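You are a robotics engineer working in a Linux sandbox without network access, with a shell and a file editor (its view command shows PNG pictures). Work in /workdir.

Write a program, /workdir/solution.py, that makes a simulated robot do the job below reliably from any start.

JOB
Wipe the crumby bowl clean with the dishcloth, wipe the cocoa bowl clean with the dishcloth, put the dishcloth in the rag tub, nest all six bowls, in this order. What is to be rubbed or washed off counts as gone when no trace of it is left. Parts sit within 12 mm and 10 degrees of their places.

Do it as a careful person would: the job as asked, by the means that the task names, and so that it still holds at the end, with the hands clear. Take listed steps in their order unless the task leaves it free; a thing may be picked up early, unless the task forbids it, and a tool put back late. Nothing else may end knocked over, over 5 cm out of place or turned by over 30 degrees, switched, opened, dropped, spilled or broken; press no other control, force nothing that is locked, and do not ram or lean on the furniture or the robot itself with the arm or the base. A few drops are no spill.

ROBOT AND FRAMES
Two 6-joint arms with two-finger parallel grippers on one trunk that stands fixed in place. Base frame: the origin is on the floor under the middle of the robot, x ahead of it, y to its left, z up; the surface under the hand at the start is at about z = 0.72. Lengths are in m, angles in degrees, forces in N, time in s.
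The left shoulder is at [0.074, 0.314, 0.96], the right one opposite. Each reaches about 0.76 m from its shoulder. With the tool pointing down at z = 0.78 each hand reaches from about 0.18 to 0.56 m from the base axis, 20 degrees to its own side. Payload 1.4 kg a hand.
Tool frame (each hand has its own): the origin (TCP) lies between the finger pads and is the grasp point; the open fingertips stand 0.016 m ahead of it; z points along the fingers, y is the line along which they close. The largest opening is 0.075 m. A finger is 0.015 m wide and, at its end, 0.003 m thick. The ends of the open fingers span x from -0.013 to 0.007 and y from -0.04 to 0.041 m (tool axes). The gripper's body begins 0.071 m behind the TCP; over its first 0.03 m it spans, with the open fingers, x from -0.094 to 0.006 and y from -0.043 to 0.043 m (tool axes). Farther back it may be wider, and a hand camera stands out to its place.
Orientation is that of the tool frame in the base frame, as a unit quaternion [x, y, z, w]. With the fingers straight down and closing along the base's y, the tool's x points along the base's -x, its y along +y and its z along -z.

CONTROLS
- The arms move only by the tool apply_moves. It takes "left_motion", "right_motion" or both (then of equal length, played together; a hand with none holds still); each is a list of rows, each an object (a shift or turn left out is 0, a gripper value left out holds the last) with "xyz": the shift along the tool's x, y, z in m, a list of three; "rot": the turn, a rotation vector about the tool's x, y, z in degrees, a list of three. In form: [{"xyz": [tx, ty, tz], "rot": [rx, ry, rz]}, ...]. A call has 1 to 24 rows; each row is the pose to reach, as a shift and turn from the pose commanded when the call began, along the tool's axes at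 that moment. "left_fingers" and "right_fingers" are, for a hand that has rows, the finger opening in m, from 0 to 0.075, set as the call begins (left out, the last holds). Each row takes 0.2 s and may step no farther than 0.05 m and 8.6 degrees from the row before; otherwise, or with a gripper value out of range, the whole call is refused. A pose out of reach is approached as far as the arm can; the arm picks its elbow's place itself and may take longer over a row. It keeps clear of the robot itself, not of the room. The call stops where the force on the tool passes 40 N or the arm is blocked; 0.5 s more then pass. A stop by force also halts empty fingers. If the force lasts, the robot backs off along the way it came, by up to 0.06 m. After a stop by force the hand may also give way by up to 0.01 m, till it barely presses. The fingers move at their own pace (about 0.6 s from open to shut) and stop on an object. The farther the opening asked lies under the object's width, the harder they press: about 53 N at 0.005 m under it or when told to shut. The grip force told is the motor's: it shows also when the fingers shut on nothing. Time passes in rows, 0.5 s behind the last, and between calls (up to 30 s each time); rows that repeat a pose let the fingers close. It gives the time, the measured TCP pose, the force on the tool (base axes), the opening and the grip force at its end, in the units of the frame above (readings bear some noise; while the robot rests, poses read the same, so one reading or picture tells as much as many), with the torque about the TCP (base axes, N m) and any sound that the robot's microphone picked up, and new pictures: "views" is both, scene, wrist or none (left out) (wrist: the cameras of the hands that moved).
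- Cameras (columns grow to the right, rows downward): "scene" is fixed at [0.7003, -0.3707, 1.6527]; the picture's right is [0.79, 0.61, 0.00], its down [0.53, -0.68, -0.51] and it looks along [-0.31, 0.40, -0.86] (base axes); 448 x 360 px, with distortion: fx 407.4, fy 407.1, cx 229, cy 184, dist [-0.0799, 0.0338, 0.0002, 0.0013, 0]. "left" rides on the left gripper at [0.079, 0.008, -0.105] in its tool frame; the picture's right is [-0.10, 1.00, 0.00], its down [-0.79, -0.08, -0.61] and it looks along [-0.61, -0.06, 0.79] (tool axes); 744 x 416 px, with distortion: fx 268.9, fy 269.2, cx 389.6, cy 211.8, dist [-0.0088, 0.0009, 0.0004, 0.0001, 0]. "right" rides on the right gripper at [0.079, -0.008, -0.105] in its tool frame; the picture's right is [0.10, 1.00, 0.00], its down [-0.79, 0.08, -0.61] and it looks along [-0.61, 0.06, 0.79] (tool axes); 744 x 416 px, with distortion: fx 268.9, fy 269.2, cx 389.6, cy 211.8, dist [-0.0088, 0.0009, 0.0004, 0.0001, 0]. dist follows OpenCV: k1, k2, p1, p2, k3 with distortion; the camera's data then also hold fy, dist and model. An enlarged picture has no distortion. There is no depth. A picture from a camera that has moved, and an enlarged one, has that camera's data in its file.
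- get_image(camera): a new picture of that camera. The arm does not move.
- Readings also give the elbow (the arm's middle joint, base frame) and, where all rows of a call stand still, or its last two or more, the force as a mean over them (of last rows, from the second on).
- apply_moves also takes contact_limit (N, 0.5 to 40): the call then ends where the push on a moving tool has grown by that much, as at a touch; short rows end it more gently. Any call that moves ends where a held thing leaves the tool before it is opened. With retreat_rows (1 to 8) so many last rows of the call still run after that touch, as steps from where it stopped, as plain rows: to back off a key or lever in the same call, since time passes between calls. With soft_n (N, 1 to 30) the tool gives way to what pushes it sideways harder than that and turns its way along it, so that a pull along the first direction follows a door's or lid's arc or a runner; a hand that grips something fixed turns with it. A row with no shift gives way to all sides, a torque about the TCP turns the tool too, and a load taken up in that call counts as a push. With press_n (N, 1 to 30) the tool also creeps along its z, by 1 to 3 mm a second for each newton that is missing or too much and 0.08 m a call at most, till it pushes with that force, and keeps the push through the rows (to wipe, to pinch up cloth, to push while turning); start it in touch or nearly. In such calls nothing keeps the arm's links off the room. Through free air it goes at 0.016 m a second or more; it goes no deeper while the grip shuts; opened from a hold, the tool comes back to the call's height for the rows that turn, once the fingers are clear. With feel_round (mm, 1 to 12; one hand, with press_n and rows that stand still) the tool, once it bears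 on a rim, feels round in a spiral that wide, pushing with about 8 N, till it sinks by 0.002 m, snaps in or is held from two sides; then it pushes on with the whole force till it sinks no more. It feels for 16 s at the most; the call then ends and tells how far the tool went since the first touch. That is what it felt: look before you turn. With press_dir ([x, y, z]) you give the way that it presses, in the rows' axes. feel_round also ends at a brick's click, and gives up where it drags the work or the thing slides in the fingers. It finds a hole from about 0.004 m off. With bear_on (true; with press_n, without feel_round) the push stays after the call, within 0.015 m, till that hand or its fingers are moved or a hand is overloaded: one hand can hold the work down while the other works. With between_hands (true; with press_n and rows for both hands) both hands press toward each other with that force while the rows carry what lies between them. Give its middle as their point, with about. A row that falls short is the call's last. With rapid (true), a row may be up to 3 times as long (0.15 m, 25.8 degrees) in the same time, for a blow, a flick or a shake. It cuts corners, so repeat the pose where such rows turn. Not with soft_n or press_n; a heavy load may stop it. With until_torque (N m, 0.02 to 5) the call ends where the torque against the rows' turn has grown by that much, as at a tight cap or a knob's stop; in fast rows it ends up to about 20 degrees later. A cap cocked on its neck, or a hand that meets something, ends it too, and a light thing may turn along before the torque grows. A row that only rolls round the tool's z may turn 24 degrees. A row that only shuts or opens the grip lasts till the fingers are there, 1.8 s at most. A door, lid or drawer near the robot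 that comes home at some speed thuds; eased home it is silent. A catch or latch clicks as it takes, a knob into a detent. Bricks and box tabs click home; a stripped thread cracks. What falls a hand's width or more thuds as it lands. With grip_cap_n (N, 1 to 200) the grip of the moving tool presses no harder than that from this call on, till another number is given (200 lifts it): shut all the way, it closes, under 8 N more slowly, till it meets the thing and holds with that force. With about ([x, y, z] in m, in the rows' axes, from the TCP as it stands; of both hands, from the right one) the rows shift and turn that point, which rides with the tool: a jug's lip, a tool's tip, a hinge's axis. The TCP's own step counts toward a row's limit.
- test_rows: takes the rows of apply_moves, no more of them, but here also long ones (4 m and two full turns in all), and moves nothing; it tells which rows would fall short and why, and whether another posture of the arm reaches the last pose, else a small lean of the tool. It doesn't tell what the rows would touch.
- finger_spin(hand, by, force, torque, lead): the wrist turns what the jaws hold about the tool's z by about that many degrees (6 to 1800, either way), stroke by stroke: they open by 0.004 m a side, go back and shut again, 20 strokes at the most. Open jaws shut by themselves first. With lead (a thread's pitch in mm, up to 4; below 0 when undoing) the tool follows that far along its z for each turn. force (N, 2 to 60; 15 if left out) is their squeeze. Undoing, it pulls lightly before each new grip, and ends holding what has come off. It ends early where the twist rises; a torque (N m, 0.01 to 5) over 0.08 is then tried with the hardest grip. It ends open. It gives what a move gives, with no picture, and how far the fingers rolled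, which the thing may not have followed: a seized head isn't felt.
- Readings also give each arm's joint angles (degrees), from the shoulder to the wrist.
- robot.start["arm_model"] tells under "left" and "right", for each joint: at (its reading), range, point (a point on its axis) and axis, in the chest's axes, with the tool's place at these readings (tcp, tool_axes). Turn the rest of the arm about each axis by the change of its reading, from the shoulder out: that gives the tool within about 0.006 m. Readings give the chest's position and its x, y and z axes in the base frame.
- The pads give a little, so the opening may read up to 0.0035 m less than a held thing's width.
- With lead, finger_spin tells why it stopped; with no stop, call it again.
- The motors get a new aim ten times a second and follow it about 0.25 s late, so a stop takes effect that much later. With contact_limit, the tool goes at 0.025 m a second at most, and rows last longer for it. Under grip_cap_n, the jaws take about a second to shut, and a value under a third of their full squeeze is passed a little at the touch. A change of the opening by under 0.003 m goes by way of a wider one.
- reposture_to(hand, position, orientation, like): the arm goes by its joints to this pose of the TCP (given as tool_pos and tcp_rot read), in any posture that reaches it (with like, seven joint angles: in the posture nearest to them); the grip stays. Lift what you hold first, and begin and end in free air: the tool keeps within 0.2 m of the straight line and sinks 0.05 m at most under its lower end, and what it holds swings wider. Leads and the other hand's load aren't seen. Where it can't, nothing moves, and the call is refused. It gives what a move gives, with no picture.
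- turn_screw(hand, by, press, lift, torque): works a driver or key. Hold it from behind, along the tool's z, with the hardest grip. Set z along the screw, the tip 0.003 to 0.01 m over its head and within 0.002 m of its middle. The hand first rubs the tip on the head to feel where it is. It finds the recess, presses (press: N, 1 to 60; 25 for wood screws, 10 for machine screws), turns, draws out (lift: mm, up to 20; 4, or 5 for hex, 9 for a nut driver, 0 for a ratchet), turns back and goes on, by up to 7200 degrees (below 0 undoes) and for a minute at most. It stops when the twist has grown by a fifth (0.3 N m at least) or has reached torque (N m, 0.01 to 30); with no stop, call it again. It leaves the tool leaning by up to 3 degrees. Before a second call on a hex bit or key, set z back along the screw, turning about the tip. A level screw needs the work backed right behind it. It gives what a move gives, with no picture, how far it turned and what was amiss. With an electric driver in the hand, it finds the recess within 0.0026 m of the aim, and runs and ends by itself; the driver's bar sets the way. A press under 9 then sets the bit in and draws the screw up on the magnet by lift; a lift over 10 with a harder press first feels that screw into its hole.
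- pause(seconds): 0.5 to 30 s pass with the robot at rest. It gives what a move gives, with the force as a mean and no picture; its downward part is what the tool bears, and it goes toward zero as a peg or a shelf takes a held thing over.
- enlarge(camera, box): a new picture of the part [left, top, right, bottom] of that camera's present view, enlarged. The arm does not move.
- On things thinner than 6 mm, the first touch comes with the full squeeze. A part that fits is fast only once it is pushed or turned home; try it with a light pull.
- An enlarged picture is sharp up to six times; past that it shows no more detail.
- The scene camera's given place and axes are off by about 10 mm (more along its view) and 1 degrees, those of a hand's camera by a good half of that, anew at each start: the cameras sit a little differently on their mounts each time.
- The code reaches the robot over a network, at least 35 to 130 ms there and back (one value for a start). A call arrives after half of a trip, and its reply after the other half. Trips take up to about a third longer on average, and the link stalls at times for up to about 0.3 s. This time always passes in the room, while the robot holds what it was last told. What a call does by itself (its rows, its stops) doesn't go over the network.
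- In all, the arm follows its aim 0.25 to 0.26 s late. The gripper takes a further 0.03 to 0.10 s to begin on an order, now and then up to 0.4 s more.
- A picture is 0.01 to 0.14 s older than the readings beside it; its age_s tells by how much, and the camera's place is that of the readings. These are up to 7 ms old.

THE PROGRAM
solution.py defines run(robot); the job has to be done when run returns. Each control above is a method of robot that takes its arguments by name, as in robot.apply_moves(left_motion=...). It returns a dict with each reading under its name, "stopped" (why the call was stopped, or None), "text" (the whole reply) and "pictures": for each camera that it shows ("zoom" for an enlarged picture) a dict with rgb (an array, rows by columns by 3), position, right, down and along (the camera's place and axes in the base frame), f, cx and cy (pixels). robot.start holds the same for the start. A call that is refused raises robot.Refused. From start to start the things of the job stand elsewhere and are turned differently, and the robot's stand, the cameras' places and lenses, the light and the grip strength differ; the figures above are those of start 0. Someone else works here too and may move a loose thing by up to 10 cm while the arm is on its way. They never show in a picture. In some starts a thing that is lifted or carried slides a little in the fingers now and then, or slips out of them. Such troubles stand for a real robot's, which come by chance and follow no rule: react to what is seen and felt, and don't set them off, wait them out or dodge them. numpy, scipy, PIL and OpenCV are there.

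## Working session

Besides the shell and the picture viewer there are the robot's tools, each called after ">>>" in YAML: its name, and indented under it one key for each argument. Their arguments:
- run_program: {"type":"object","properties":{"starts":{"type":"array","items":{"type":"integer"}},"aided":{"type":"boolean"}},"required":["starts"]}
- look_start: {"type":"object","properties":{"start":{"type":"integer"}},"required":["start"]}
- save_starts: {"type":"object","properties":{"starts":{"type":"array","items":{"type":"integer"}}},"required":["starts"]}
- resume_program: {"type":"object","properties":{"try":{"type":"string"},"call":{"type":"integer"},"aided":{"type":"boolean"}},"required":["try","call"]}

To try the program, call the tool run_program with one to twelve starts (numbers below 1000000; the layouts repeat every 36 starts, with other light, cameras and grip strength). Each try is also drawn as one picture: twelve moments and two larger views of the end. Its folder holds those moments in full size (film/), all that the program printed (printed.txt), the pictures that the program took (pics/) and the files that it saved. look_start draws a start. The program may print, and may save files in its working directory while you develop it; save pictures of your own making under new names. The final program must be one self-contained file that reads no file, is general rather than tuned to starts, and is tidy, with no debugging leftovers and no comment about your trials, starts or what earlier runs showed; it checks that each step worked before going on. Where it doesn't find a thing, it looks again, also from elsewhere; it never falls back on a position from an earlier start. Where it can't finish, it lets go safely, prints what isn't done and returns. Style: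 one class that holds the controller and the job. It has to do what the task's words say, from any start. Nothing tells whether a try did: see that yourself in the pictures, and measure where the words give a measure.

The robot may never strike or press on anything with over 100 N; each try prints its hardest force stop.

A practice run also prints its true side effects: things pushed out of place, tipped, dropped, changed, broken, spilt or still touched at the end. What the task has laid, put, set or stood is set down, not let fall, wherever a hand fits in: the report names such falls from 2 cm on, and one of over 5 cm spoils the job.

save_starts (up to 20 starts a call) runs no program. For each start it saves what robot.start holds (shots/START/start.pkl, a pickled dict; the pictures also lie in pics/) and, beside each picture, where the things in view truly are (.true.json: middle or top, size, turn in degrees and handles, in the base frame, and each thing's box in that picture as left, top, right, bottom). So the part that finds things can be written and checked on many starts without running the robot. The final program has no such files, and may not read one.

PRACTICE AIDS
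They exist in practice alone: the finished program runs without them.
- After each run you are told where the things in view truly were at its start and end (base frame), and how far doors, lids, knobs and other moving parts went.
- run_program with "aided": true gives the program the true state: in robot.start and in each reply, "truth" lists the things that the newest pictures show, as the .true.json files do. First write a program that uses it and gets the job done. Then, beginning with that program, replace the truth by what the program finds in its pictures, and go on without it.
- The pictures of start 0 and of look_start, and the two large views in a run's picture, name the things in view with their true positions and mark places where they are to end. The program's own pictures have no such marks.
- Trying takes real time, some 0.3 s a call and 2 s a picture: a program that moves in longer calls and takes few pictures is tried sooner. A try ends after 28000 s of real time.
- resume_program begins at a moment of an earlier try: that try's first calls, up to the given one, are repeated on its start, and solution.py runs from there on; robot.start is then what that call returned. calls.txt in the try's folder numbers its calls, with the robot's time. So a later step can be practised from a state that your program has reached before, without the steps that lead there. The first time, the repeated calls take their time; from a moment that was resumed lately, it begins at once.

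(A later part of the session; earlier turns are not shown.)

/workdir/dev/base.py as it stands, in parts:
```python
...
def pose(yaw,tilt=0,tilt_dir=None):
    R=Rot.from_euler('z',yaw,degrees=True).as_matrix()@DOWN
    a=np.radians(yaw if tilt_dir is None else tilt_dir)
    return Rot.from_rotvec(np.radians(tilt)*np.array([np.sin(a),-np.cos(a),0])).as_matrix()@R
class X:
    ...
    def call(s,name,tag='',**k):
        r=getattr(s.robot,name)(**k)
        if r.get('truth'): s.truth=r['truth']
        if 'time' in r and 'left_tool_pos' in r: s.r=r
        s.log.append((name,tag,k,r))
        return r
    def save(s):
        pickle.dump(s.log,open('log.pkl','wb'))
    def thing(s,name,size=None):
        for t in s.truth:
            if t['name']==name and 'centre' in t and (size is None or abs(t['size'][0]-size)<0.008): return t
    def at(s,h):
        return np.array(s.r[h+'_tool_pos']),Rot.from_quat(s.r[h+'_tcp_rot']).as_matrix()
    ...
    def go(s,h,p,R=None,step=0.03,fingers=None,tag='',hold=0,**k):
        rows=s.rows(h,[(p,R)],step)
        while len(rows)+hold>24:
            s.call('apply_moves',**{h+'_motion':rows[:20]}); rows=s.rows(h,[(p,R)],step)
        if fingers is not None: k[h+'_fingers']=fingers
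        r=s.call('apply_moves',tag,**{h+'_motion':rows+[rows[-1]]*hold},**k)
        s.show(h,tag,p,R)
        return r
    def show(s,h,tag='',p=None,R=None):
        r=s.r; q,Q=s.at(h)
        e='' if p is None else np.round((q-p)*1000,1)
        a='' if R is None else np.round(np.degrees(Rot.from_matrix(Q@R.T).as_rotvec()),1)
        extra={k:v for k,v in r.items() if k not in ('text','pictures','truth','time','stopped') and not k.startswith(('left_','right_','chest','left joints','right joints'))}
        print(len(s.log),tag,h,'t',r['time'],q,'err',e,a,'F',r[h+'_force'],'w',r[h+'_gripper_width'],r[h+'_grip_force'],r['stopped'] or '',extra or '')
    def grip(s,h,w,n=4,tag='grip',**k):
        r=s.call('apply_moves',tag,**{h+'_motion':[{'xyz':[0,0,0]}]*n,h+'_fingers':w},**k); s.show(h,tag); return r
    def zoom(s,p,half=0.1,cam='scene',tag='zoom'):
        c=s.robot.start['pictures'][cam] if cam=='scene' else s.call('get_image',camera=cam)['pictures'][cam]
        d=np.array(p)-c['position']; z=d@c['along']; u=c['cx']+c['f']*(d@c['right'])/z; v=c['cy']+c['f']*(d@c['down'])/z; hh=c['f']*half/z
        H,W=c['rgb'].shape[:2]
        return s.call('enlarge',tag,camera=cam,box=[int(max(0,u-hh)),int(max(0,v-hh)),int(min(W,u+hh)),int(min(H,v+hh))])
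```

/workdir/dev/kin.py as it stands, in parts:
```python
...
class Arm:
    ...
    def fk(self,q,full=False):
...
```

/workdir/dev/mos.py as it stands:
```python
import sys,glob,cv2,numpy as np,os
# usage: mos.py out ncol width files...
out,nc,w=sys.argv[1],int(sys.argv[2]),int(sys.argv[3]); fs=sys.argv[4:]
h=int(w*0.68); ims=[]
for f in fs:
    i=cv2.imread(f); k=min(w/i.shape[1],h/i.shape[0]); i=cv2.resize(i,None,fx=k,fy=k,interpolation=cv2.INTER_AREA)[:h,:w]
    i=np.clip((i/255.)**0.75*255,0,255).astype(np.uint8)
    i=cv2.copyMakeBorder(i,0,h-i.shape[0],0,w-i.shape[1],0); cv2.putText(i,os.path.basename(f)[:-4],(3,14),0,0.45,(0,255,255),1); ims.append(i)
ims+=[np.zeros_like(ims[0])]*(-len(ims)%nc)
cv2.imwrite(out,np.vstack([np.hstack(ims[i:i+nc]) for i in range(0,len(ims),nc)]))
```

>>> run_program:
  starts: [0]
  aided: true

```text
start 0: the program ran to its end; ended at 34 s after 22 calls; force stops 0; side effects: none; picture: runs/005_start0/film.png
truly, at the start (base frame, m): dishcloth middle [0.315, -0.248, 0.725]; crumby bowl middle [0.463, 0.14, 0.75], turned -90.0 degrees; cocoa bowl middle [0.32, -0.067, 0.747], turned -93.0 degrees; rag tub top [0.597, -0.177, 0.724], turned -101.0 degrees; prep bowl middle [0.33, 0.384, 0.745], turned -85.0 degrees; prep bowl middle [0.529, 0.393, 0.743], turned -55.0 degrees; prep bowl middle [0.281, 0.559, 0.74], turned 157.0 degrees; prep bowl middle [0.293, 0.167, 0.738], turned -86.0 degrees; rag tub middle [0.597, -0.177, 0.758], turned -101.0 degrees
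truly, at the end (base frame, m): dishcloth middle [0.315, -0.248, 0.725]; crumby bowl middle [0.463, 0.14, 0.75], turned -90.0 degrees; cocoa bowl middle [0.307, -0.058, 0.747], turned -93.0 degrees; rag tub top [0.597, -0.177, 0.724], turned -101.0 degrees; prep bowl middle [0.33, 0.384, 0.745], turned -85.0 degrees; prep bowl middle [0.529, 0.393, 0.743], turned -55.0 degrees; prep bowl middle [0.281, 0.559, 0.74], turned 157.0 degrees; prep bowl middle [0.293, 0.167, 0.738], turned -86.0 degrees; rag tub middle [0.597, -0.177, 0.758], turned -101.0 degrees; pastry box lid flap middle [0.42, -0.541, 0.721], turned to 0.0 degrees (shut 90.0, open 0.0); pastry box left lid wing middle [0.329, -0.634, 0.721], turned to 0.0 degrees (shut 90.0, open 0.0); pastry box lid middle [0.42, -0.636, 0.721], turned to 0.0 degrees (shut 90.0, open 0.0)
truly, parts that move: pastry box lid flap turns from 90 (shut) to 0 (open) degrees: 0 at the start, 0 to 0 on the way, 0 at the end; pastry box left lid wing turns from 90 (shut) to 0 (open) degrees: 0 at the start, 0 to 0 on the way, 0 at the end; pastry box lid turns from 90 (shut) to 0 (open) degrees: 0 at the start, 0 to 0 on the way, 0 at the end; pastry box right lid wing turns from 90 (shut) to 0 (open) degrees: 0 at the start, 0 to 0 on the way, 0 at the end
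 
4 touch right t 5.4 [ 0.3112 -0.2482  0.7539] err [-3.8 -0.2 38.9] [-0.2  0.9  0.1] F [0.4, -0.6, -1.1] w 0.0601 0.1 stopped in row 2 (right hand): the force on the tool changed by as much as was asked; the commanded pose now lies on the row's line, as far along as the tool got {'stopped in row 2 (right hand)': "the force on the tool changed by as much as was asked; the commanded pose now lies on the row's line, as far along as the tool got"}
5 press right t 7.0 [ 0.3144 -0.2477  0.7446] err   F [-0.5, 0.5, 1.8] w 0.0601 0.0  
7 pinch right t 9.9 [ 0.3141 -0.2479  0.7371] err   F [-1.2, 0.7, 7.4] w 0.0 40.3  
9  right t 11.6 [ 0.3119 -0.2491  0.8567] err [ -3.1  -1.1 -13.3] [-0.2  0.7  0.2] F [-3.1, 0.6, -1.4] w 0.0 40.5  
{'name': 'dishcloth', 'centre': [0.315, -0.248, 0.725], 'corners': [[0.359, -0.195, 0.733], [0.256, -0.205, 0.727], [0.257, -0.298, 0.721], [0.389, -0.285, 0.724]], 'top_z': 0.735}
11  right t 13.6 [ 0.3227 -0.0675  0.8777] err [ 2.7 -0.5  7.7] [ 0.9 -0.8  0.1] F [-5.0, -4.9, -1.6] w 0.0 41.0  
12  right t 15.0 [ 0.3222 -0.0652  0.7736] err [2.2 1.8 3.6] [ 0.2  0.  -0.1] F [0.7, -0.6, 1.6] w 0.0 40.4  
13 touch right t 17.5 [ 0.3194 -0.0672  0.7389] err [-0.6 -0.2 18.9] [ 0.   0.1 -0.1] F [-0.7, -0.4, 1.0] w 0.0 40.1 stopped in row 9 (right hand): the force on the tool changed by as much as was asked; the commanded pose now lies on the row's line, as far along as the tool got {'stopped in row 9 (right hand)': "the force on the tool changed by as much as was asked; the commanded pose now lies on the row's line, as far along as the tool got"}
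14 press right t 19.1 [ 0.3196 -0.0667  0.7377] err   F [-2.9, -1.7, 6.5] w 0.0 41.2  
16 wipe right t 24.5 [ 0.3177 -0.062   0.7379] err   F [0.3, 2.1, 5.7] w 0.0 41.2  
{'name': 'cocoa bowl', 'centre': [0.311, -0.059, 0.747], 'size': [0.191, 0.191, 0.054], 'yaw': -93.0, 'tilt': 0, 'foot_top_z': [0.72, 0.775]}
18 wipe right t 30.0 [ 0.318  -0.0626  0.7375] err   F [0.7, 2.8, 7.3] w 0.0 40.4  
{'name': 'cocoa bowl', 'centre': [0.307, -0.058, 0.747], 'size': [0.191, 0.191, 0.054], 'yaw': -93.0, 'tilt': 0, 'foot_top_z': [0.72, 0.775]}
20  right t 31.6 [ 0.3151 -0.0708  0.8598] err [ -4.9  -3.8 -20.2] [-0.7  0.6 -0.5] F [0.0, -0.7, -2.1] w 0.0 41.2  
21  right t 33.5 [ 0.3189 -0.2497  0.8853] err [ 3.9 -1.7  5.3] [-0.3 -0.3  0.2] F [-0.8, 0.6, -0.1] w 0.0 40.7  
{'name': 'cocoa bowl', 'centre': [0.307, -0.058, 0.747], 'size': [0.191, 0.191, 0.054], 'yaw': -93.0, 'tilt': 0, 'foot_top_z': [0.72, 0.775]}
```

```bash
cd /workdir; ls runs/005_start0; head -4 runs/005_start0/printed.txt; python dev/mos.py dev/a.png 4 440 runs/005_start0/pics/0{01,02,05,06,07,08,09,10,14,15,19,22}*.png
```

```text
calls.txt
film
film.png
log.pkl
pics
printed.txt
solution.py
1  right t 2.4 [ 0.317  -0.2472  0.8343] err [2.  0.8 4.3] [ 0.1 -0.6 -0.3] F [-0.8, -0.4, 2.0] w 0.0601 0.1  
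2  right t 3.6 [ 0.3141 -0.2484  0.7599] err [-0.9 -0.4 -0.1] [ 0.   0.  -0.2] F [0.4, 0.8, 2.2] w 0.0601 0.1  
3  right t 4.4 [ 0.3126 -0.2484  0.7573] err [-2.4 -0.4 -2.7] [-0.2  0.5  0.1] F [1.1, 0.8, 0.1] w 0.0601 0.0  
4 touch right t 5.4 [ 0.3112 -0.2482  0.7539] err [-3.8 -0.2 38.9] [-0.2  0.9  0.1] F [0.4, -0.6, -1.1] w 0.0601 0.1 stopped in row 2 (right hand): the force on the tool changed by as much as was asked; the commanded pose now lies on the row's line, as far along as the tool got {'stopped in row 2 (right hand)': "the force on the tool changed by as much as was asked; the commanded pose now lies on the row's line, as far along as the tool got"}[ WARN:0@0.054] global loadsave.cpp:275 findDecoder imread_('runs/005_start0/pics/005*.png'): can't open/read file: check file path/integrity
Traceback (most recent call last):
  File "/workdir/dev/mos.py", line 6, in <module>
    i=cv2.imread(f); k=min(w/i.shape[1],h/i.shape[0]); i=cv2.resize(i,None,fx=k,fy=k,interpolation=cv2.INTER_AREA)[:h,:w]
                             ^^^^^^^
AttributeError: 'NoneType' object has no attribute 'shape'
```

View /workdir/dev/a.png

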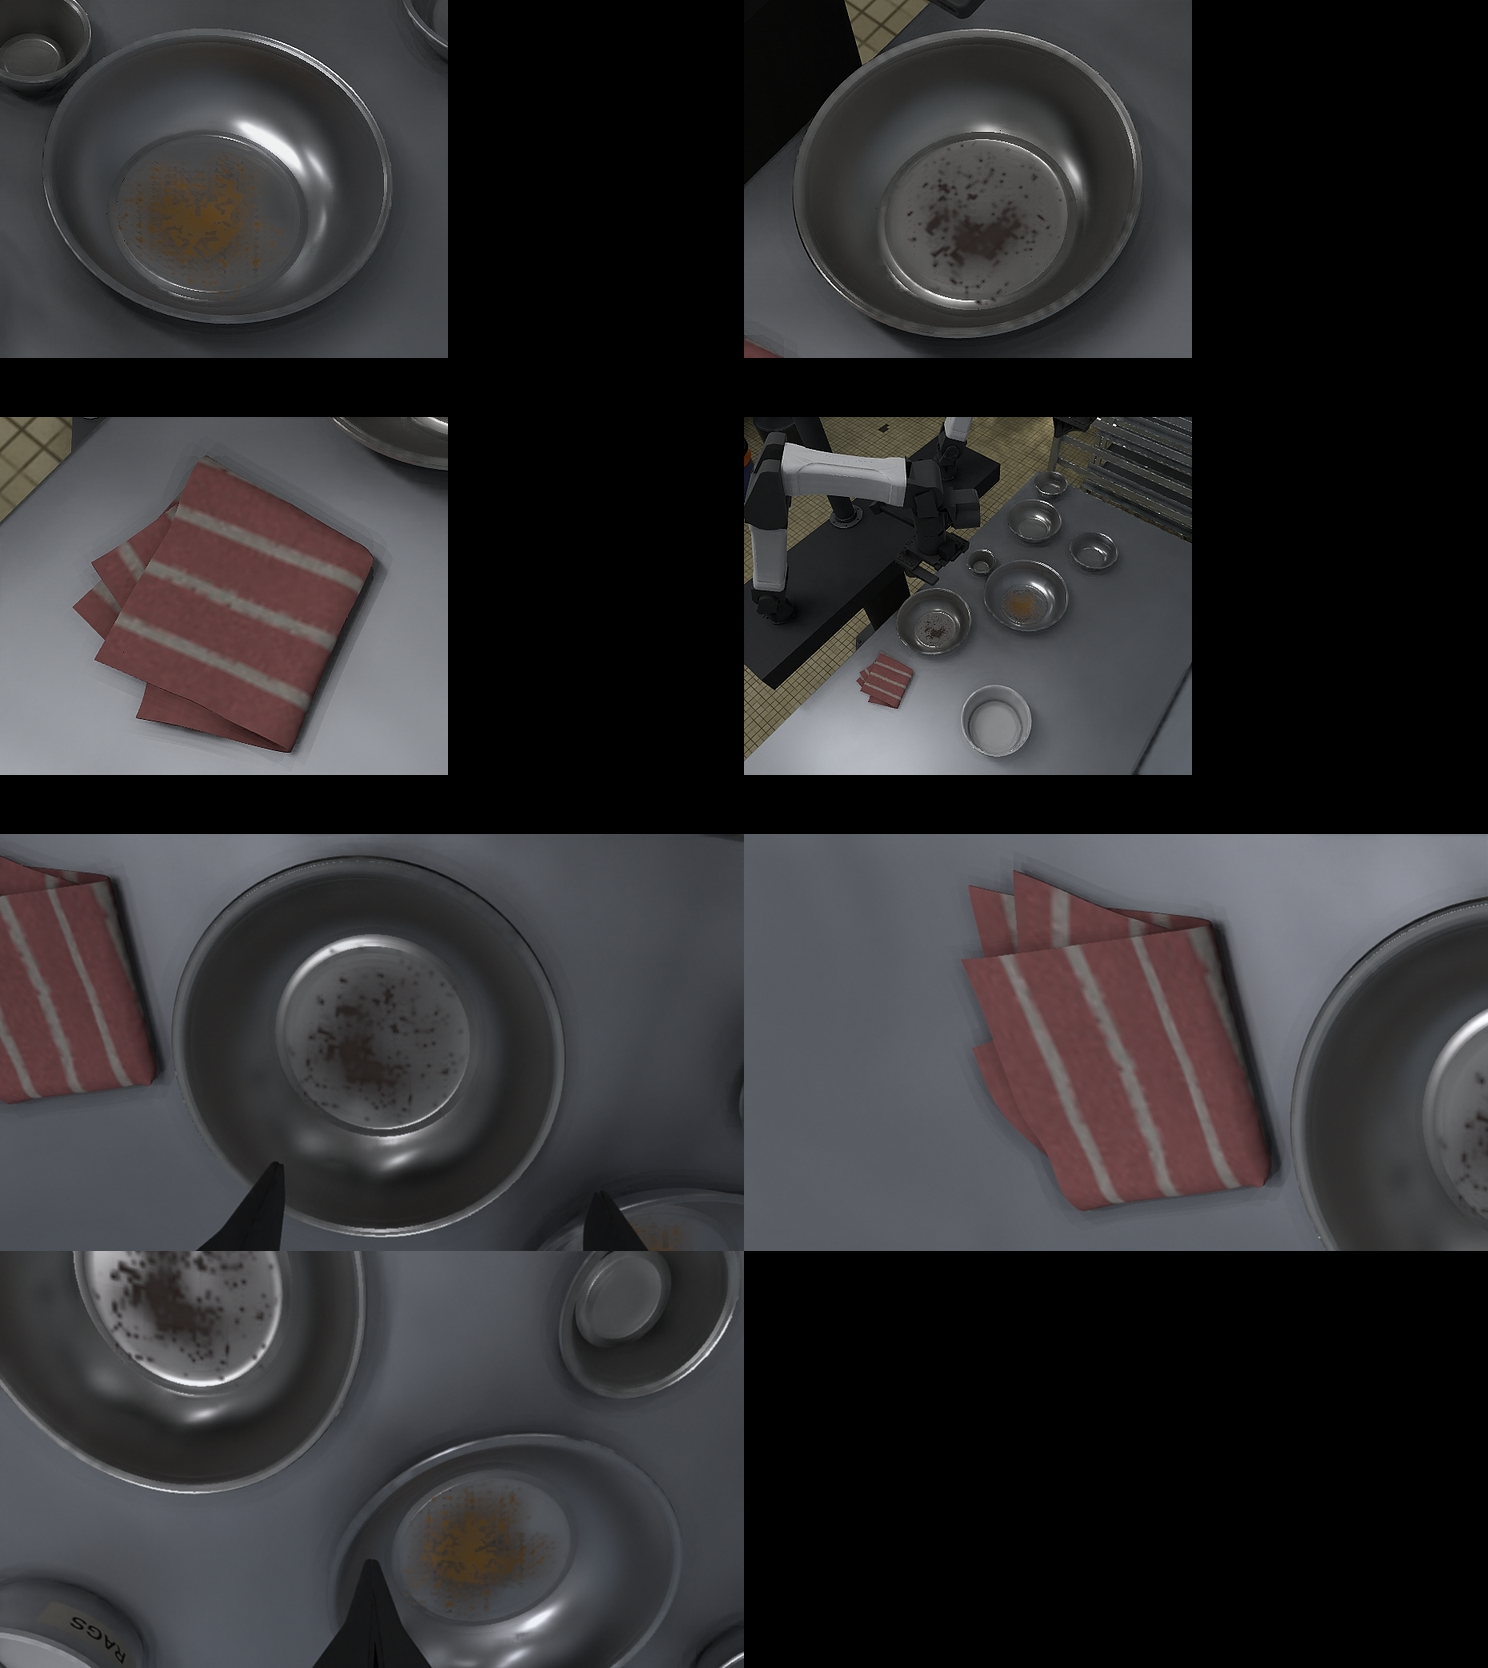

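```bash
cd /workdir; ls runs/005_start0/pics/*.png | xargs -n1 basename | tr '\n' ' '; python dev/mos.py dev/a.png 3 440 $(ls runs/005_start0/pics/*.png | sed -n '5,10p')
```

```text
000_left.png 000_right.png 000_scene.png 001_right.png 002_right.png 006_right.png 007_zoom.png 008_right.png 009_zoom.png 010_right.png 012_zoom.png 013_right.png 017_right.png 018_zoom.png 019_right.png 021_zoom.png 022_right.png 024_zoom.png 027_zoom.png 
```

View /workdir/dev/a.png

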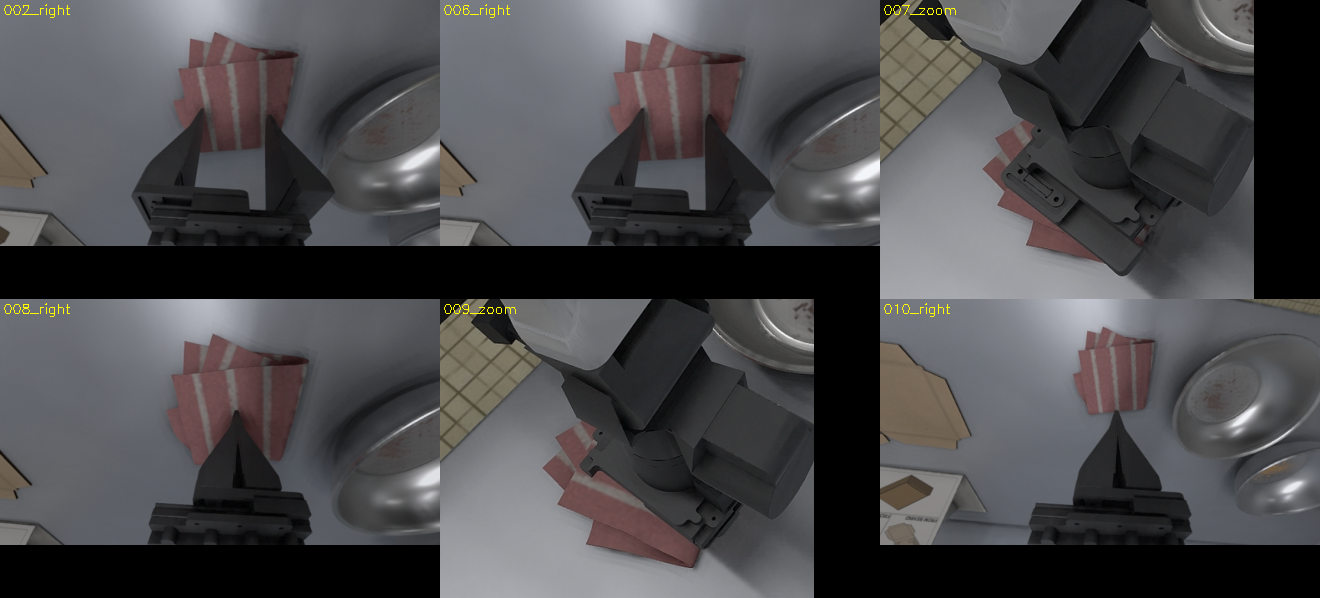

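```bash
cd /workdir; head -12 runs/005_start0/calls.txt; sed -i 's/r\[.stopped.\] or ..,extra or ..)/(r["stopped"] or "")[:70],str(extra)[:200] if extra and not r["stopped"] else "")/' dev/base.py; cat > dev/e1.py <<'E'
def run(robot):
    x=X(robot)
    try:
        c=np.array(x.thing('dishcloth')['centre']); b=np.array(x.thing('cocoa bowl')['centre'])
        h='right'
        x.go(h,[c[0],c[1],0.80],pose(0),fingers=0.06)
        x.go(h,[c[0],c[1],0.75],pose(0))
        x.call('apply_moves',right_motion=[{'xyz':[0,0,0]}]*14,press_n=6,views='wrist'); x.show(h,'press')
        x.call('apply_moves',right_motion=[{'xyz':[0,0,0]}]*7,press_n=4,right_fingers=0.0,views='wrist'); x.show(h,'pinch')
        x.go(h,[c[0],c[1],0.90],pose(0),views='wrist')
        print(x.thing('dishcloth'))
        x.go(h,[c[0],c[1],0.90],pose(0,40))
        x.zoom([c[0],c[1],0.87])
        x.go(h,[b[0],b[1],0.89],pose(0),views='wrist')
        x.go(h,[b[0],b[1],0.755],pose(0))
        x.call('apply_moves',right_motion=[{'xyz':[0,0,0]}]*12,press_n=5,views='wrist'); x.show(h,'press')
        for k in range(2):
            rows=[{'xyz':[0.025*min(1,i/4,(24-i)/4)*np.cos(i*np.pi/5),0.025*min(1,i/4,(24-i)/4)*np.sin(i*np.pi/5),0]} for i in range(1,25)]
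            x.call('apply_moves',right_motion=rows,press_n=5,views='wrist'); x.show(h,'wipe')
            print(x.thing('cocoa bowl'))
        x.go(h,[b[0],b[1],0.90],pose(0),views='wrist')
        x.go(h,[c[0],c[1],0.90],pose(0))
        x.zoom(b,0.12); print(x.thing('cocoa bowl'))
    finally: x.save()
E
cat dev/base.py dev/e1.py > solution.py
```

```text
1 2.4 s apply_moves
2 3.6 s apply_moves
3 4.4 s apply_moves
4 5.4 s apply_moves
5 7.0 s apply_moves
6 7.1 s enlarge
7 9.9 s apply_moves
8 10.0 s enlarge
9 11.6 s apply_moves
10 11.6 s enlarge
11 13.6 s apply_moves
12 15.0 s apply_moves
```

>>> run_program:
  starts: [0]
  aided: true

```text
start 0: the program ran to its end; ended at 37 s after 15 calls; force stops 0; side effects: bowl cloth is still touched; picture: runs/006_start0/film.png
truly, at the start (base frame, m): dishcloth middle [0.315, -0.248, 0.725]; crumby bowl middle [0.463, 0.14, 0.75], turned -90.0 degrees; cocoa bowl middle [0.32, -0.067, 0.747], turned -93.0 degrees; rag tub top [0.597, -0.177, 0.724], turned -101.0 degrees; prep bowl middle [0.33, 0.384, 0.745], turned -85.0 degrees; prep bowl middle [0.529, 0.393, 0.743], turned -55.0 degrees; prep bowl middle [0.281, 0.559, 0.74], turned 157.0 degrees; prep bowl middle [0.293, 0.167, 0.738], turned -86.0 degrees; rag tub middle [0.597, -0.177, 0.758], turned -101.0 degrees
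truly, at the end (base frame, m): dishcloth middle [0.324, -0.25, 0.886]; crumby bowl middle [0.463, 0.14, 0.75], turned -90.0 degrees; cocoa bowl middle [0.32, -0.067, 0.747], turned -93.0 degrees; rag tub top [0.597, -0.177, 0.724], turned -101.0 degrees; prep bowl middle [0.33, 0.384, 0.745], turned -85.0 degrees; prep bowl middle [0.529, 0.393, 0.743], turned -55.0 degrees; prep bowl middle [0.281, 0.559, 0.74], turned 157.0 degrees; prep bowl middle [0.293, 0.167, 0.738], turned -86.0 degrees; rag tub middle [0.597, -0.177, 0.758], turned -101.0 degrees; pastry box lid flap middle [0.42, -0.541, 0.721], turned to 0.0 degrees (shut 90.0, open 0.0); pastry box left lid wing middle [0.329, -0.634, 0.721], turned to 0.0 degrees (shut 90.0, open 0.0); pastry box lid middle [0.42, -0.636, 0.721], turned to 0.0 degrees (shut 90.0, open 0.0)
truly, parts that move: pastry box lid flap turns from 90 (shut) to 0 (open) degrees: 0 at the start, 0 to 0 on the way, 0 at the end; pastry box lid turns from 90 (shut) to 0 (open) degrees: 0 at the start, 0 to 0 on the way, 0 at the end; pastry box right lid wing turns from 90 (shut) to 0 (open) degrees: 0 at the start, 0 to 0 on the way, 0 at the end; pastry box left lid wing turns from 90 (shut) to 0 (open) degrees: 0 at the start, 0 to 0 on the way, 0 at the end
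1  right t 2.6 [ 0.3177 -0.247   0.804 ] err [2.7 1.  4. ] [ 0.2 -0.7 -0.3] F [1.3, 1.0, 3.1] w 0.0597 0.1  
2  right t 3.6 [ 0.3145 -0.2479  0.7498] err [-0.5  0.1 -0.2] [ 0.   0.1 -0.1] F [0.6, 1.1, 3.1] w 0.0597 0.1  
3 press right t 6.9 [ 0.3135 -0.248   0.7375] err   F [-1.2, -0.3, 8.8] w 0.06 0.4  
4 pinch right t 11.7 [ 0.3133 -0.2476  0.7379] err   F [-1.4, -0.8, 7.5] w 0.0051 53.7  
5  right t 13.5 [ 0.3127 -0.2477  0.8854] err [ -2.3   0.3 -14.6] [0.  1.3 0.2] F [-0.5, -0.6, -2.1] w 0.005 53.4  
{'name': 'dishcloth', 'centre': [0.314, -0.249, 0.865], 'corners': [[0.261, -0.225, 0.847], [0.248, -0.262, 0.864], [0.379, -0.278, 0.867], [0.365, -0.231, 0.878]], 'top_z': 0.896}
6  right t 15.5 [ 0.3142 -0.2491  0.9056] err [-0.8 -1.1  5.6] [-0.7  0.1  0.1] F [2.4, -1.4, 0.4] w 0.005 52.6  
8  right t 17.6 [ 0.3238 -0.069   0.892 ] err [ 3.8 -2.   2. ] [ 0.2 -2.1  0.1] F [-1.2, -3.3, -0.7] w 0.005 53.0  
9  right t 19.2 [ 0.3193 -0.0658  0.7605] err [-0.7  1.2  5.5] [-0.1  0.1 -0.2] F [-3.6, -3.2, 2.0] w 0.005 53.0  
10 press right t 22.2 [ 0.3185 -0.0649  0.742 ] err   F [-0.9, -1.5, 5.8] w 0.005 52.8  
11 wipe right t 27.6 [ 0.3111 -0.059   0.7415] err   F [1.5, 3.8, 6.9] w 0.005 53.0  
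{'name': 'cocoa bowl', 'centre': [0.32, -0.067, 0.747], 'size': [0.191, 0.191, 0.054], 'yaw': -93.0, 'tilt': 0, 'foot_top_z': [0.72, 0.775]}
12 wipe right t 33.0 [ 0.3111 -0.0591  0.7415] err   F [0.0, 2.6, 6.7] w 0.005 52.9  
{'name': 'cocoa bowl', 'centre': [0.32, -0.067, 0.747], 'size': [0.191, 0.191, 0.054], 'yaw': -93.0, 'tilt': 0, 'foot_top_z': [0.72, 0.775]}
13  right t 34.8 [ 0.3178 -0.0703  0.8783] err [ -2.2  -3.3 -21.7] [-0.3 -0.2 -0.3] F [-2.8, -1.2, -2.8] w 0.005 52.8  
14  right t 36.6 [ 0.3223 -0.2489  0.9052] err [ 7.3 -0.9  5.2] [-0.5 -0.8 -0.2] F [3.9, 0.6, -0.2] w 0.005 53.8  
{'name': 'cocoa bowl', 'centre': [0.32, -0.067, 0.747], 'size': [0.191, 0.191, 0.054], 'yaw': -93.0, 'tilt': 0, 'foot_top_z': [0.72, 0.775]}
```

```bash
cd /workdir; R=$(ls -d runs/* | tail -1); python dev/mos.py dev/a.png 4 440 $(ls $R/pics/*.png | sed -n '4,20p')
```

```text
(no output)
```

View /workdir/dev/a.png

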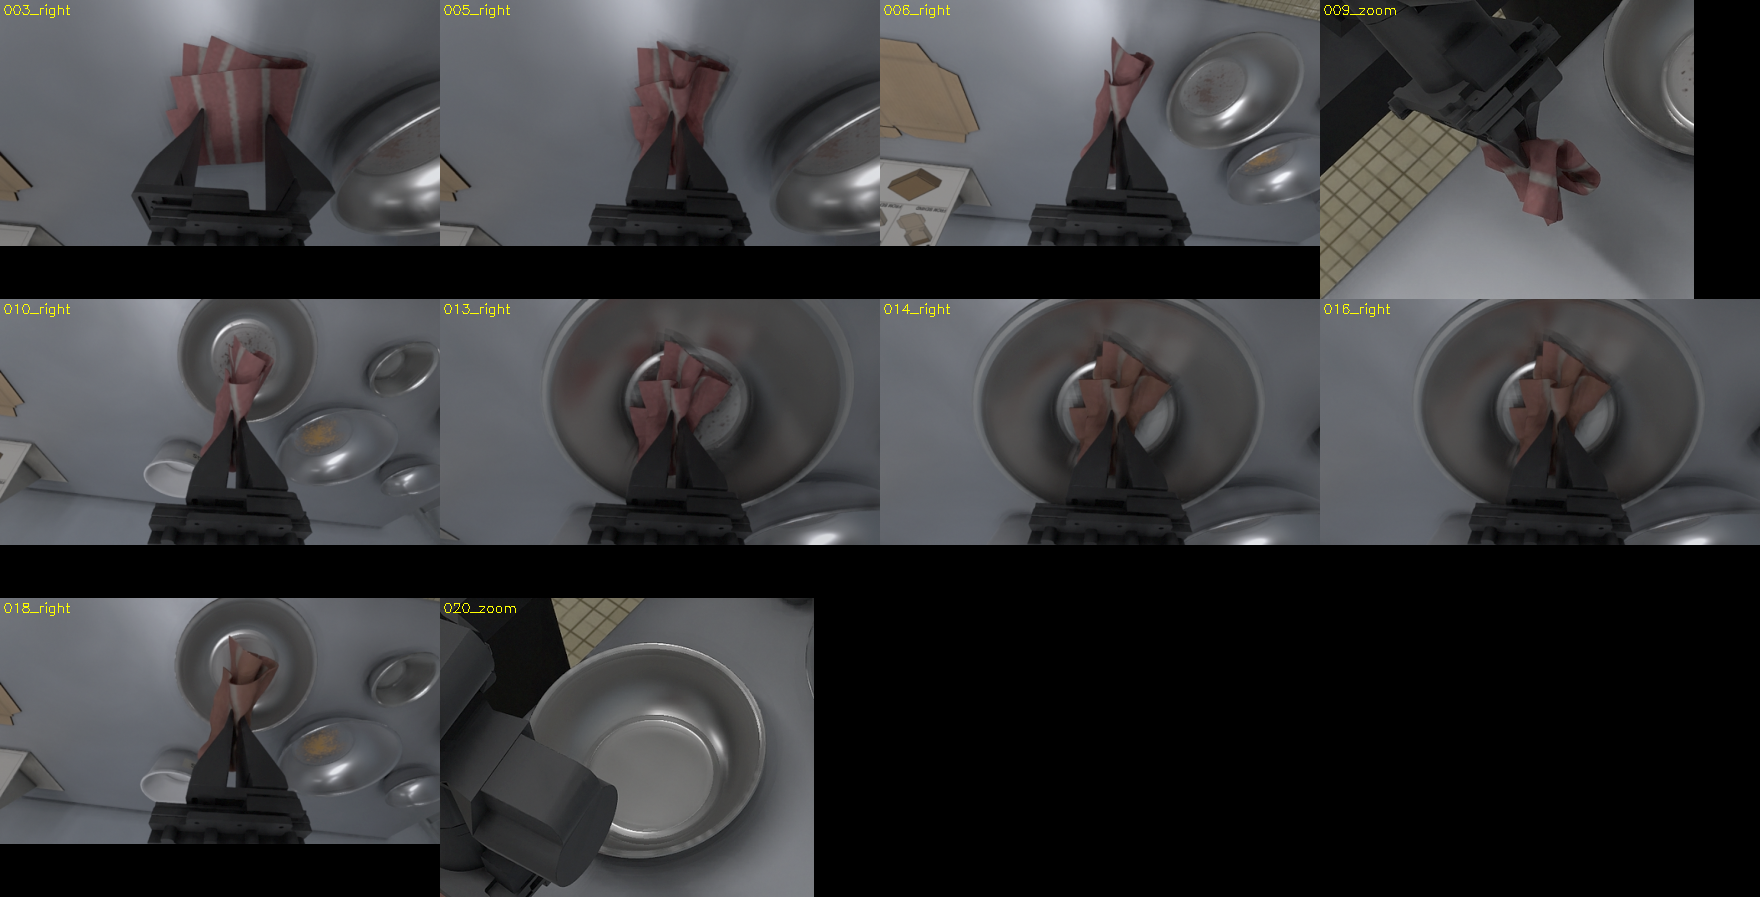

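```bash
cd /workdir
python -c "
import cv2,numpy as np
i=cv2.imread('runs/006_start0/pics/020_zoom.png')[120:310,150:360]
g=cv2.resize(i,None,fx=3,fy=3,interpolation=cv2.INTER_CUBIC).astype(float)
j=cv2.resize(cv2.imread('runs/006_start0/pics/014_right.png')[60:250,280:490],None,fx=3,fy=3,interpolation=cv2.INTER_CUBIC)
cv2.imwrite('dev/a.png',np.hstack([np.clip((g-70)*4,0,255).astype(np.uint8),j]))"
```

```text
(no output)
```

View /workdir/dev/a.png

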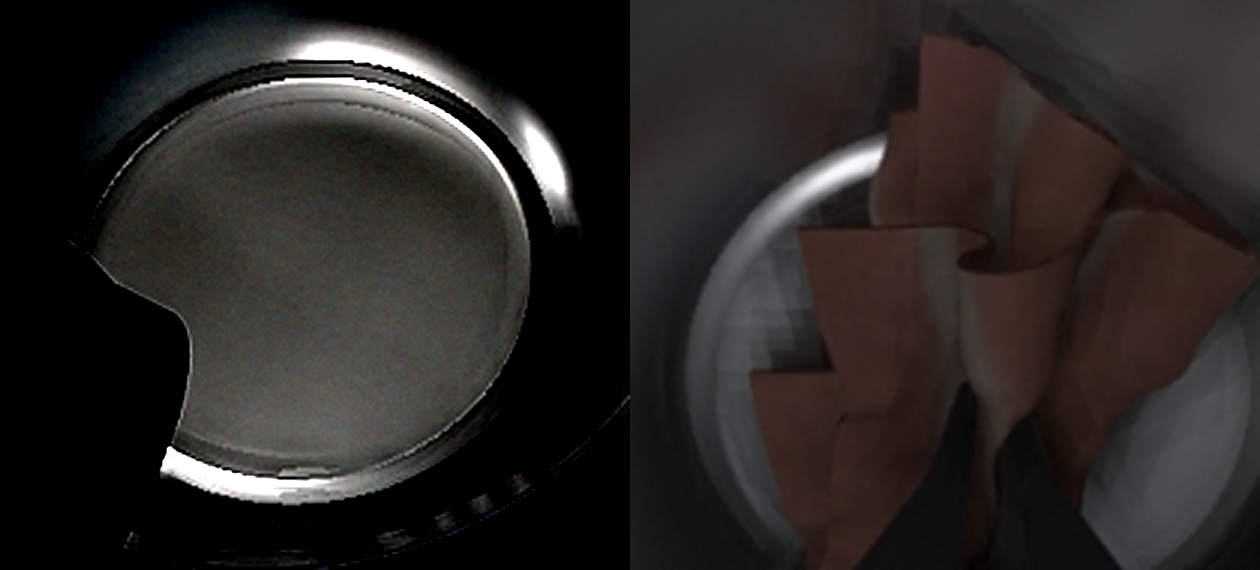

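```bash
cd /workdir; cat >> dev/base.py <<'E'
UP=np.array([0,0,1.])
def unit(v): return v/np.linalg.norm(v)
def rotv(v): return Rot.from_rotvec(v).as_matrix()
def heading(a): return np.array([np.cos(a),np.sin(a),0.])
def ik(hand,p,R):
    base=np.array([0.06,0.3 if hand=='left' else -0.3,0.96])
    W=p-0.1663*R[:,2]-0.044*R[:,0]-base
    az=np.arctan2(W[1],W[0]); out=heading(az); side=np.cross(UP,out)
    z=R[:,2]; pitch=np.arctan2(-z[2],z@out); swing=np.arcsin(np.clip(z@side,-1,1))
    r=W@out-0.02-0.074*np.cos(pitch); h=W[2]+0.074*np.sin(pitch)
    d=np.hypot(r,h); a,b=0.264,0.2522
    slack=a+b-d
    d=np.clip(d,0.05,a+b)
    j2=np.pi/2-np.arctan2(h,r)-np.arccos(np.clip((a*a+d*d-b*b)/(2*a*d),-1,1))
    j3=np.pi-np.arccos(np.clip((a*a+b*b-d*d)/(2*a*b),-1,1))+0.2405
    j4=pitch-j2-j3+np.pi/2
    x0=-np.sin(pitch)*out-np.cos(pitch)*UP
    roll=np.arctan2(np.cross(x0,R[:,0])@z,x0@R[:,0])
    return np.degrees([az,j2,j3,j4,swing,roll]),slack,W+base
def margin(hand,p,R):
    q,slack,W=ik(hand,p,R)
    return min(slack*400,88-abs(q[3]),118-abs(q[5]),118-q[1],q[1]+60,150-q[2],88-abs(q[4]),100-abs(q[0]))
def rim_pose(phi,lean,side):
    u=heading(phi); z=-(np.cos(lean)*UP+np.sin(lean)*u); y=side*(np.cos(lean)*u-np.sin(lean)*UP)
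    return np.column_stack([np.cross(y,z),y,z])
E
cat > /tmp/t.py <<'E'
import sys; sys.path.insert(0,'dev')
from base import *
from kin import Arm
d=pickle.load(open('shots/0/start.pkl','rb'))
for h in ['left','right']:
    arm=Arm(d['arm_model'][h],np.array(d['chest position']))
    for q in ([20,40,70,40,70,30],[-30,60,50,10,120,-100]):
        p,R=arm.fk(np.radians(q)); print(h,q,np.round(ik(h,p,R)[0],1))
E
python /tmp/t.py
cat > dev/e2.py <<'E'
BOWLS=[(0.1105,0.059),(0.0955,0.054),(0.0815,0.050),(0.0675,0.046),(0.0545,0.041),(0.0415,0.036)]
def bowl(x,k):
    for t in x.truth:
        if 'bowl' in t['name'] and 'size' in t and abs(t['size'][0]-2*BOWLS[k][0])<0.011: return t
def body_cost(h,p,R,ymax):
    q,sl,W=ik(h,p,R); cam=p+R@[0.1,0,-0.105]; c=0
    for pt,r in ((W,0.06),(cam,0.035),(p+R@[-0.09,0,-0.08],0.04)):
        c+=max(0,0.17+r-pt[0])*300+max(0,pt[1]+r-ymax)*300
    return c
def yaw_path(p0,R0,p1,dyaw,n=10):
    return [(p0+(p1-p0)*t,rotv(UP*dyaw*t)@R0) for t in np.linspace(0,1,n+1)[1:]]
def travel(x,h,p,R,**k):
    p0,R0=x.at(h); q0=ik(h,p0,R0)[0]; q1=ik(h,p,R)[0]
    def ori(q):
        out=heading(q[0]); side=np.cross(UP,out); pitch=q[1]+q[2]+q[3]-np.pi/2
        x0=-np.sin(pitch)*out-np.cos(pitch)*UP; z=(np.cos(pitch)*out-np.sin(pitch)*UP)*np.cos(q[4])+side*np.sin(q[4])
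        xx=rotv(z*q[5])@x0; return np.column_stack([xx,np.cross(z,xx),z])
    n=int(max(np.abs(q1-q0).max()/5,np.linalg.norm(p-p0)/0.035))+1
    way=[(p0+(p-p0)*t,ori(np.radians(q0+(q1-q0)*t))) for t in np.linspace(0,1,n+1)[1:]]
    follow(x,h,way,**k)
def follow(x,h,way,tag='',fingers=None,**k):
    while way:
        part,way=way[:12],way[12:]
        kk=dict(k) if not way else {}
        if fingers is not None: kk[h+'_fingers']=fingers
        x.call('apply_moves',tag,**{h+'_motion':x.rows(h,part,0.04,8)},**kk)
    x.show(h,tag,*part[-1])
def run(robot):
    x=X(robot); lean=np.radians(25)
    try:
        for h,sg in (('left',1),('right',-1)):
            travel(x,h,np.array([0.42,sg*0.22,1.02]),pose(0,-5+15),views='wrist',tag='survey')
        for h,sg in (('left',1),('right',-1)):
            travel(x,h,np.array([0.30,sg*0.30,0.96]),pose(0),views='wrist',tag='park')
        x.call('get_image',camera='scene')
        pos=[np.array(bowl(x,k)['centre']) for k in range(6)]
        for k in range(1,6):
            x.call('get_image',camera='scene')
            for j in range(6):
                if bowl(x,j): pos[j]=np.array(bowl(x,j)['centre'])
            r,hh=BOWLS[k]; c=pos[k]*[1,1,0]; n=pos[0]*[1,1,0]; best=None; ymax=max(p[1] for p in pos)+0.1
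            for h in ('left','right'):
                for side in (1,-1):
                    def cost(c,phi):
                        R=rim_pose(phi,lean,side); p=c+heading(phi)*(r-0.005)+UP*(0.72+hh-0.004)
                        m=min(margin(h,p,R),margin(h,p+UP*0.08,R),margin(h,p-R[:,2]*0.07,R)); q=ik(h,p,R)[0]
                        return 100*(m<1)+max(0,25-m)+body_cost(h,p,R,ymax),q[5]
                    phis=np.radians(np.arange(0,360,15)); A=[cost(c,a) for a in phis]; B=[cost(n,a) for a in phis]
                    for i,a in enumerate(phis):
                        for j,b in enumerate(phis):
                            d=(b-a+np.pi)%(2*np.pi)-np.pi
                            cc=A[i][0]+B[j][0]+abs(d)*3+100*(abs(A[i][1]-B[j][1])>140)
                            if best is None or cc<best[0]: best=(cc,h,side,a,d)
            _,h,side,phi,d=best; print('BOWL',k,np.round(best[0],1),h,side,np.degrees([phi,d]).round())
            R=rim_pose(phi,lean,side); p=c+heading(phi)*(r-0.005)+UP*(0.72+hh-0.004)
            travel(x,h,p-R[:,2]*0.05+UP*0.07,R,fingers=0.04,views='wrist',tag='high')
            x.go(h,p-R[:,2]*0.04,R,views='wrist',tag='pre')
            x.go(h,p,R,step=0.015,views='wrist',tag='at')
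            x.grip(h,0.0,views='wrist'); print(bowl(x,k))
            x.go(h,p+UP*0.08,R,views='wrist',tag='lift'); print(bowl(x,k))
            p1,R1=x.at(h); t=bowl(x,k); off=np.array(t['centre'])-p1
            R2=rotv(UP*d)@R; p2=n+UP*(0.72+hh/2+0.003*k)-rotv(UP*d)@off
            follow(x,h,yaw_path(p1,R,p2+UP*0.08,d,14),views='wrist',tag='over'); print(bowl(x,k),bowl(x,0))
            x.go(h,p2+UP*0.02,R2,views='wrist',tag='near'); print(bowl(x,k))
            x.go(h,p2+UP*0.008,R2,step=0.004,hold=3); print(x.r.get(h+'_mean force'))
            x.go(h,p2-UP*0.002,R2,step=0.004,hold=3,views='wrist',tag='down'); print(bowl(x,k),x.r.get(h+'_mean force'))
            x.grip(h,x.r[h+'_gripper_width']+0.01,views='wrist'); print(bowl(x,k))
            x.go(h,p2-R2[:,2]*0.06,R2,step=0.015,views='wrist',tag='out'); print(bowl(x,k),bowl(x,0))
            x.go(h,p2-R2[:,2]*0.06+UP*0.06,R2)
            if k in (1,5): travel(x,h,np.array([0.30,0.3 if h=='left' else -0.3,0.96]),pose(0),tag='park')
        x.zoom(n+UP*0.77,0.13)
    finally: x.save()
E
cat dev/base.py dev/e2.py > solution.py
```

```text
left [20, 40, 70, 40, 70, 30] [-20.  40.  70.  40. -20. -30.]
left [-30, 60, 50, 10, 120, -100] [ 30.   60.1  49.9  10.1  30.  100. ]
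right [20, 40, 70, 40, 70, 30] [20. 40. 70. 40. 20. 30.]
right [-30, 60, 50, 10, 120, -100] [ -30.   60.   50.   10.  -30. -100.]
```

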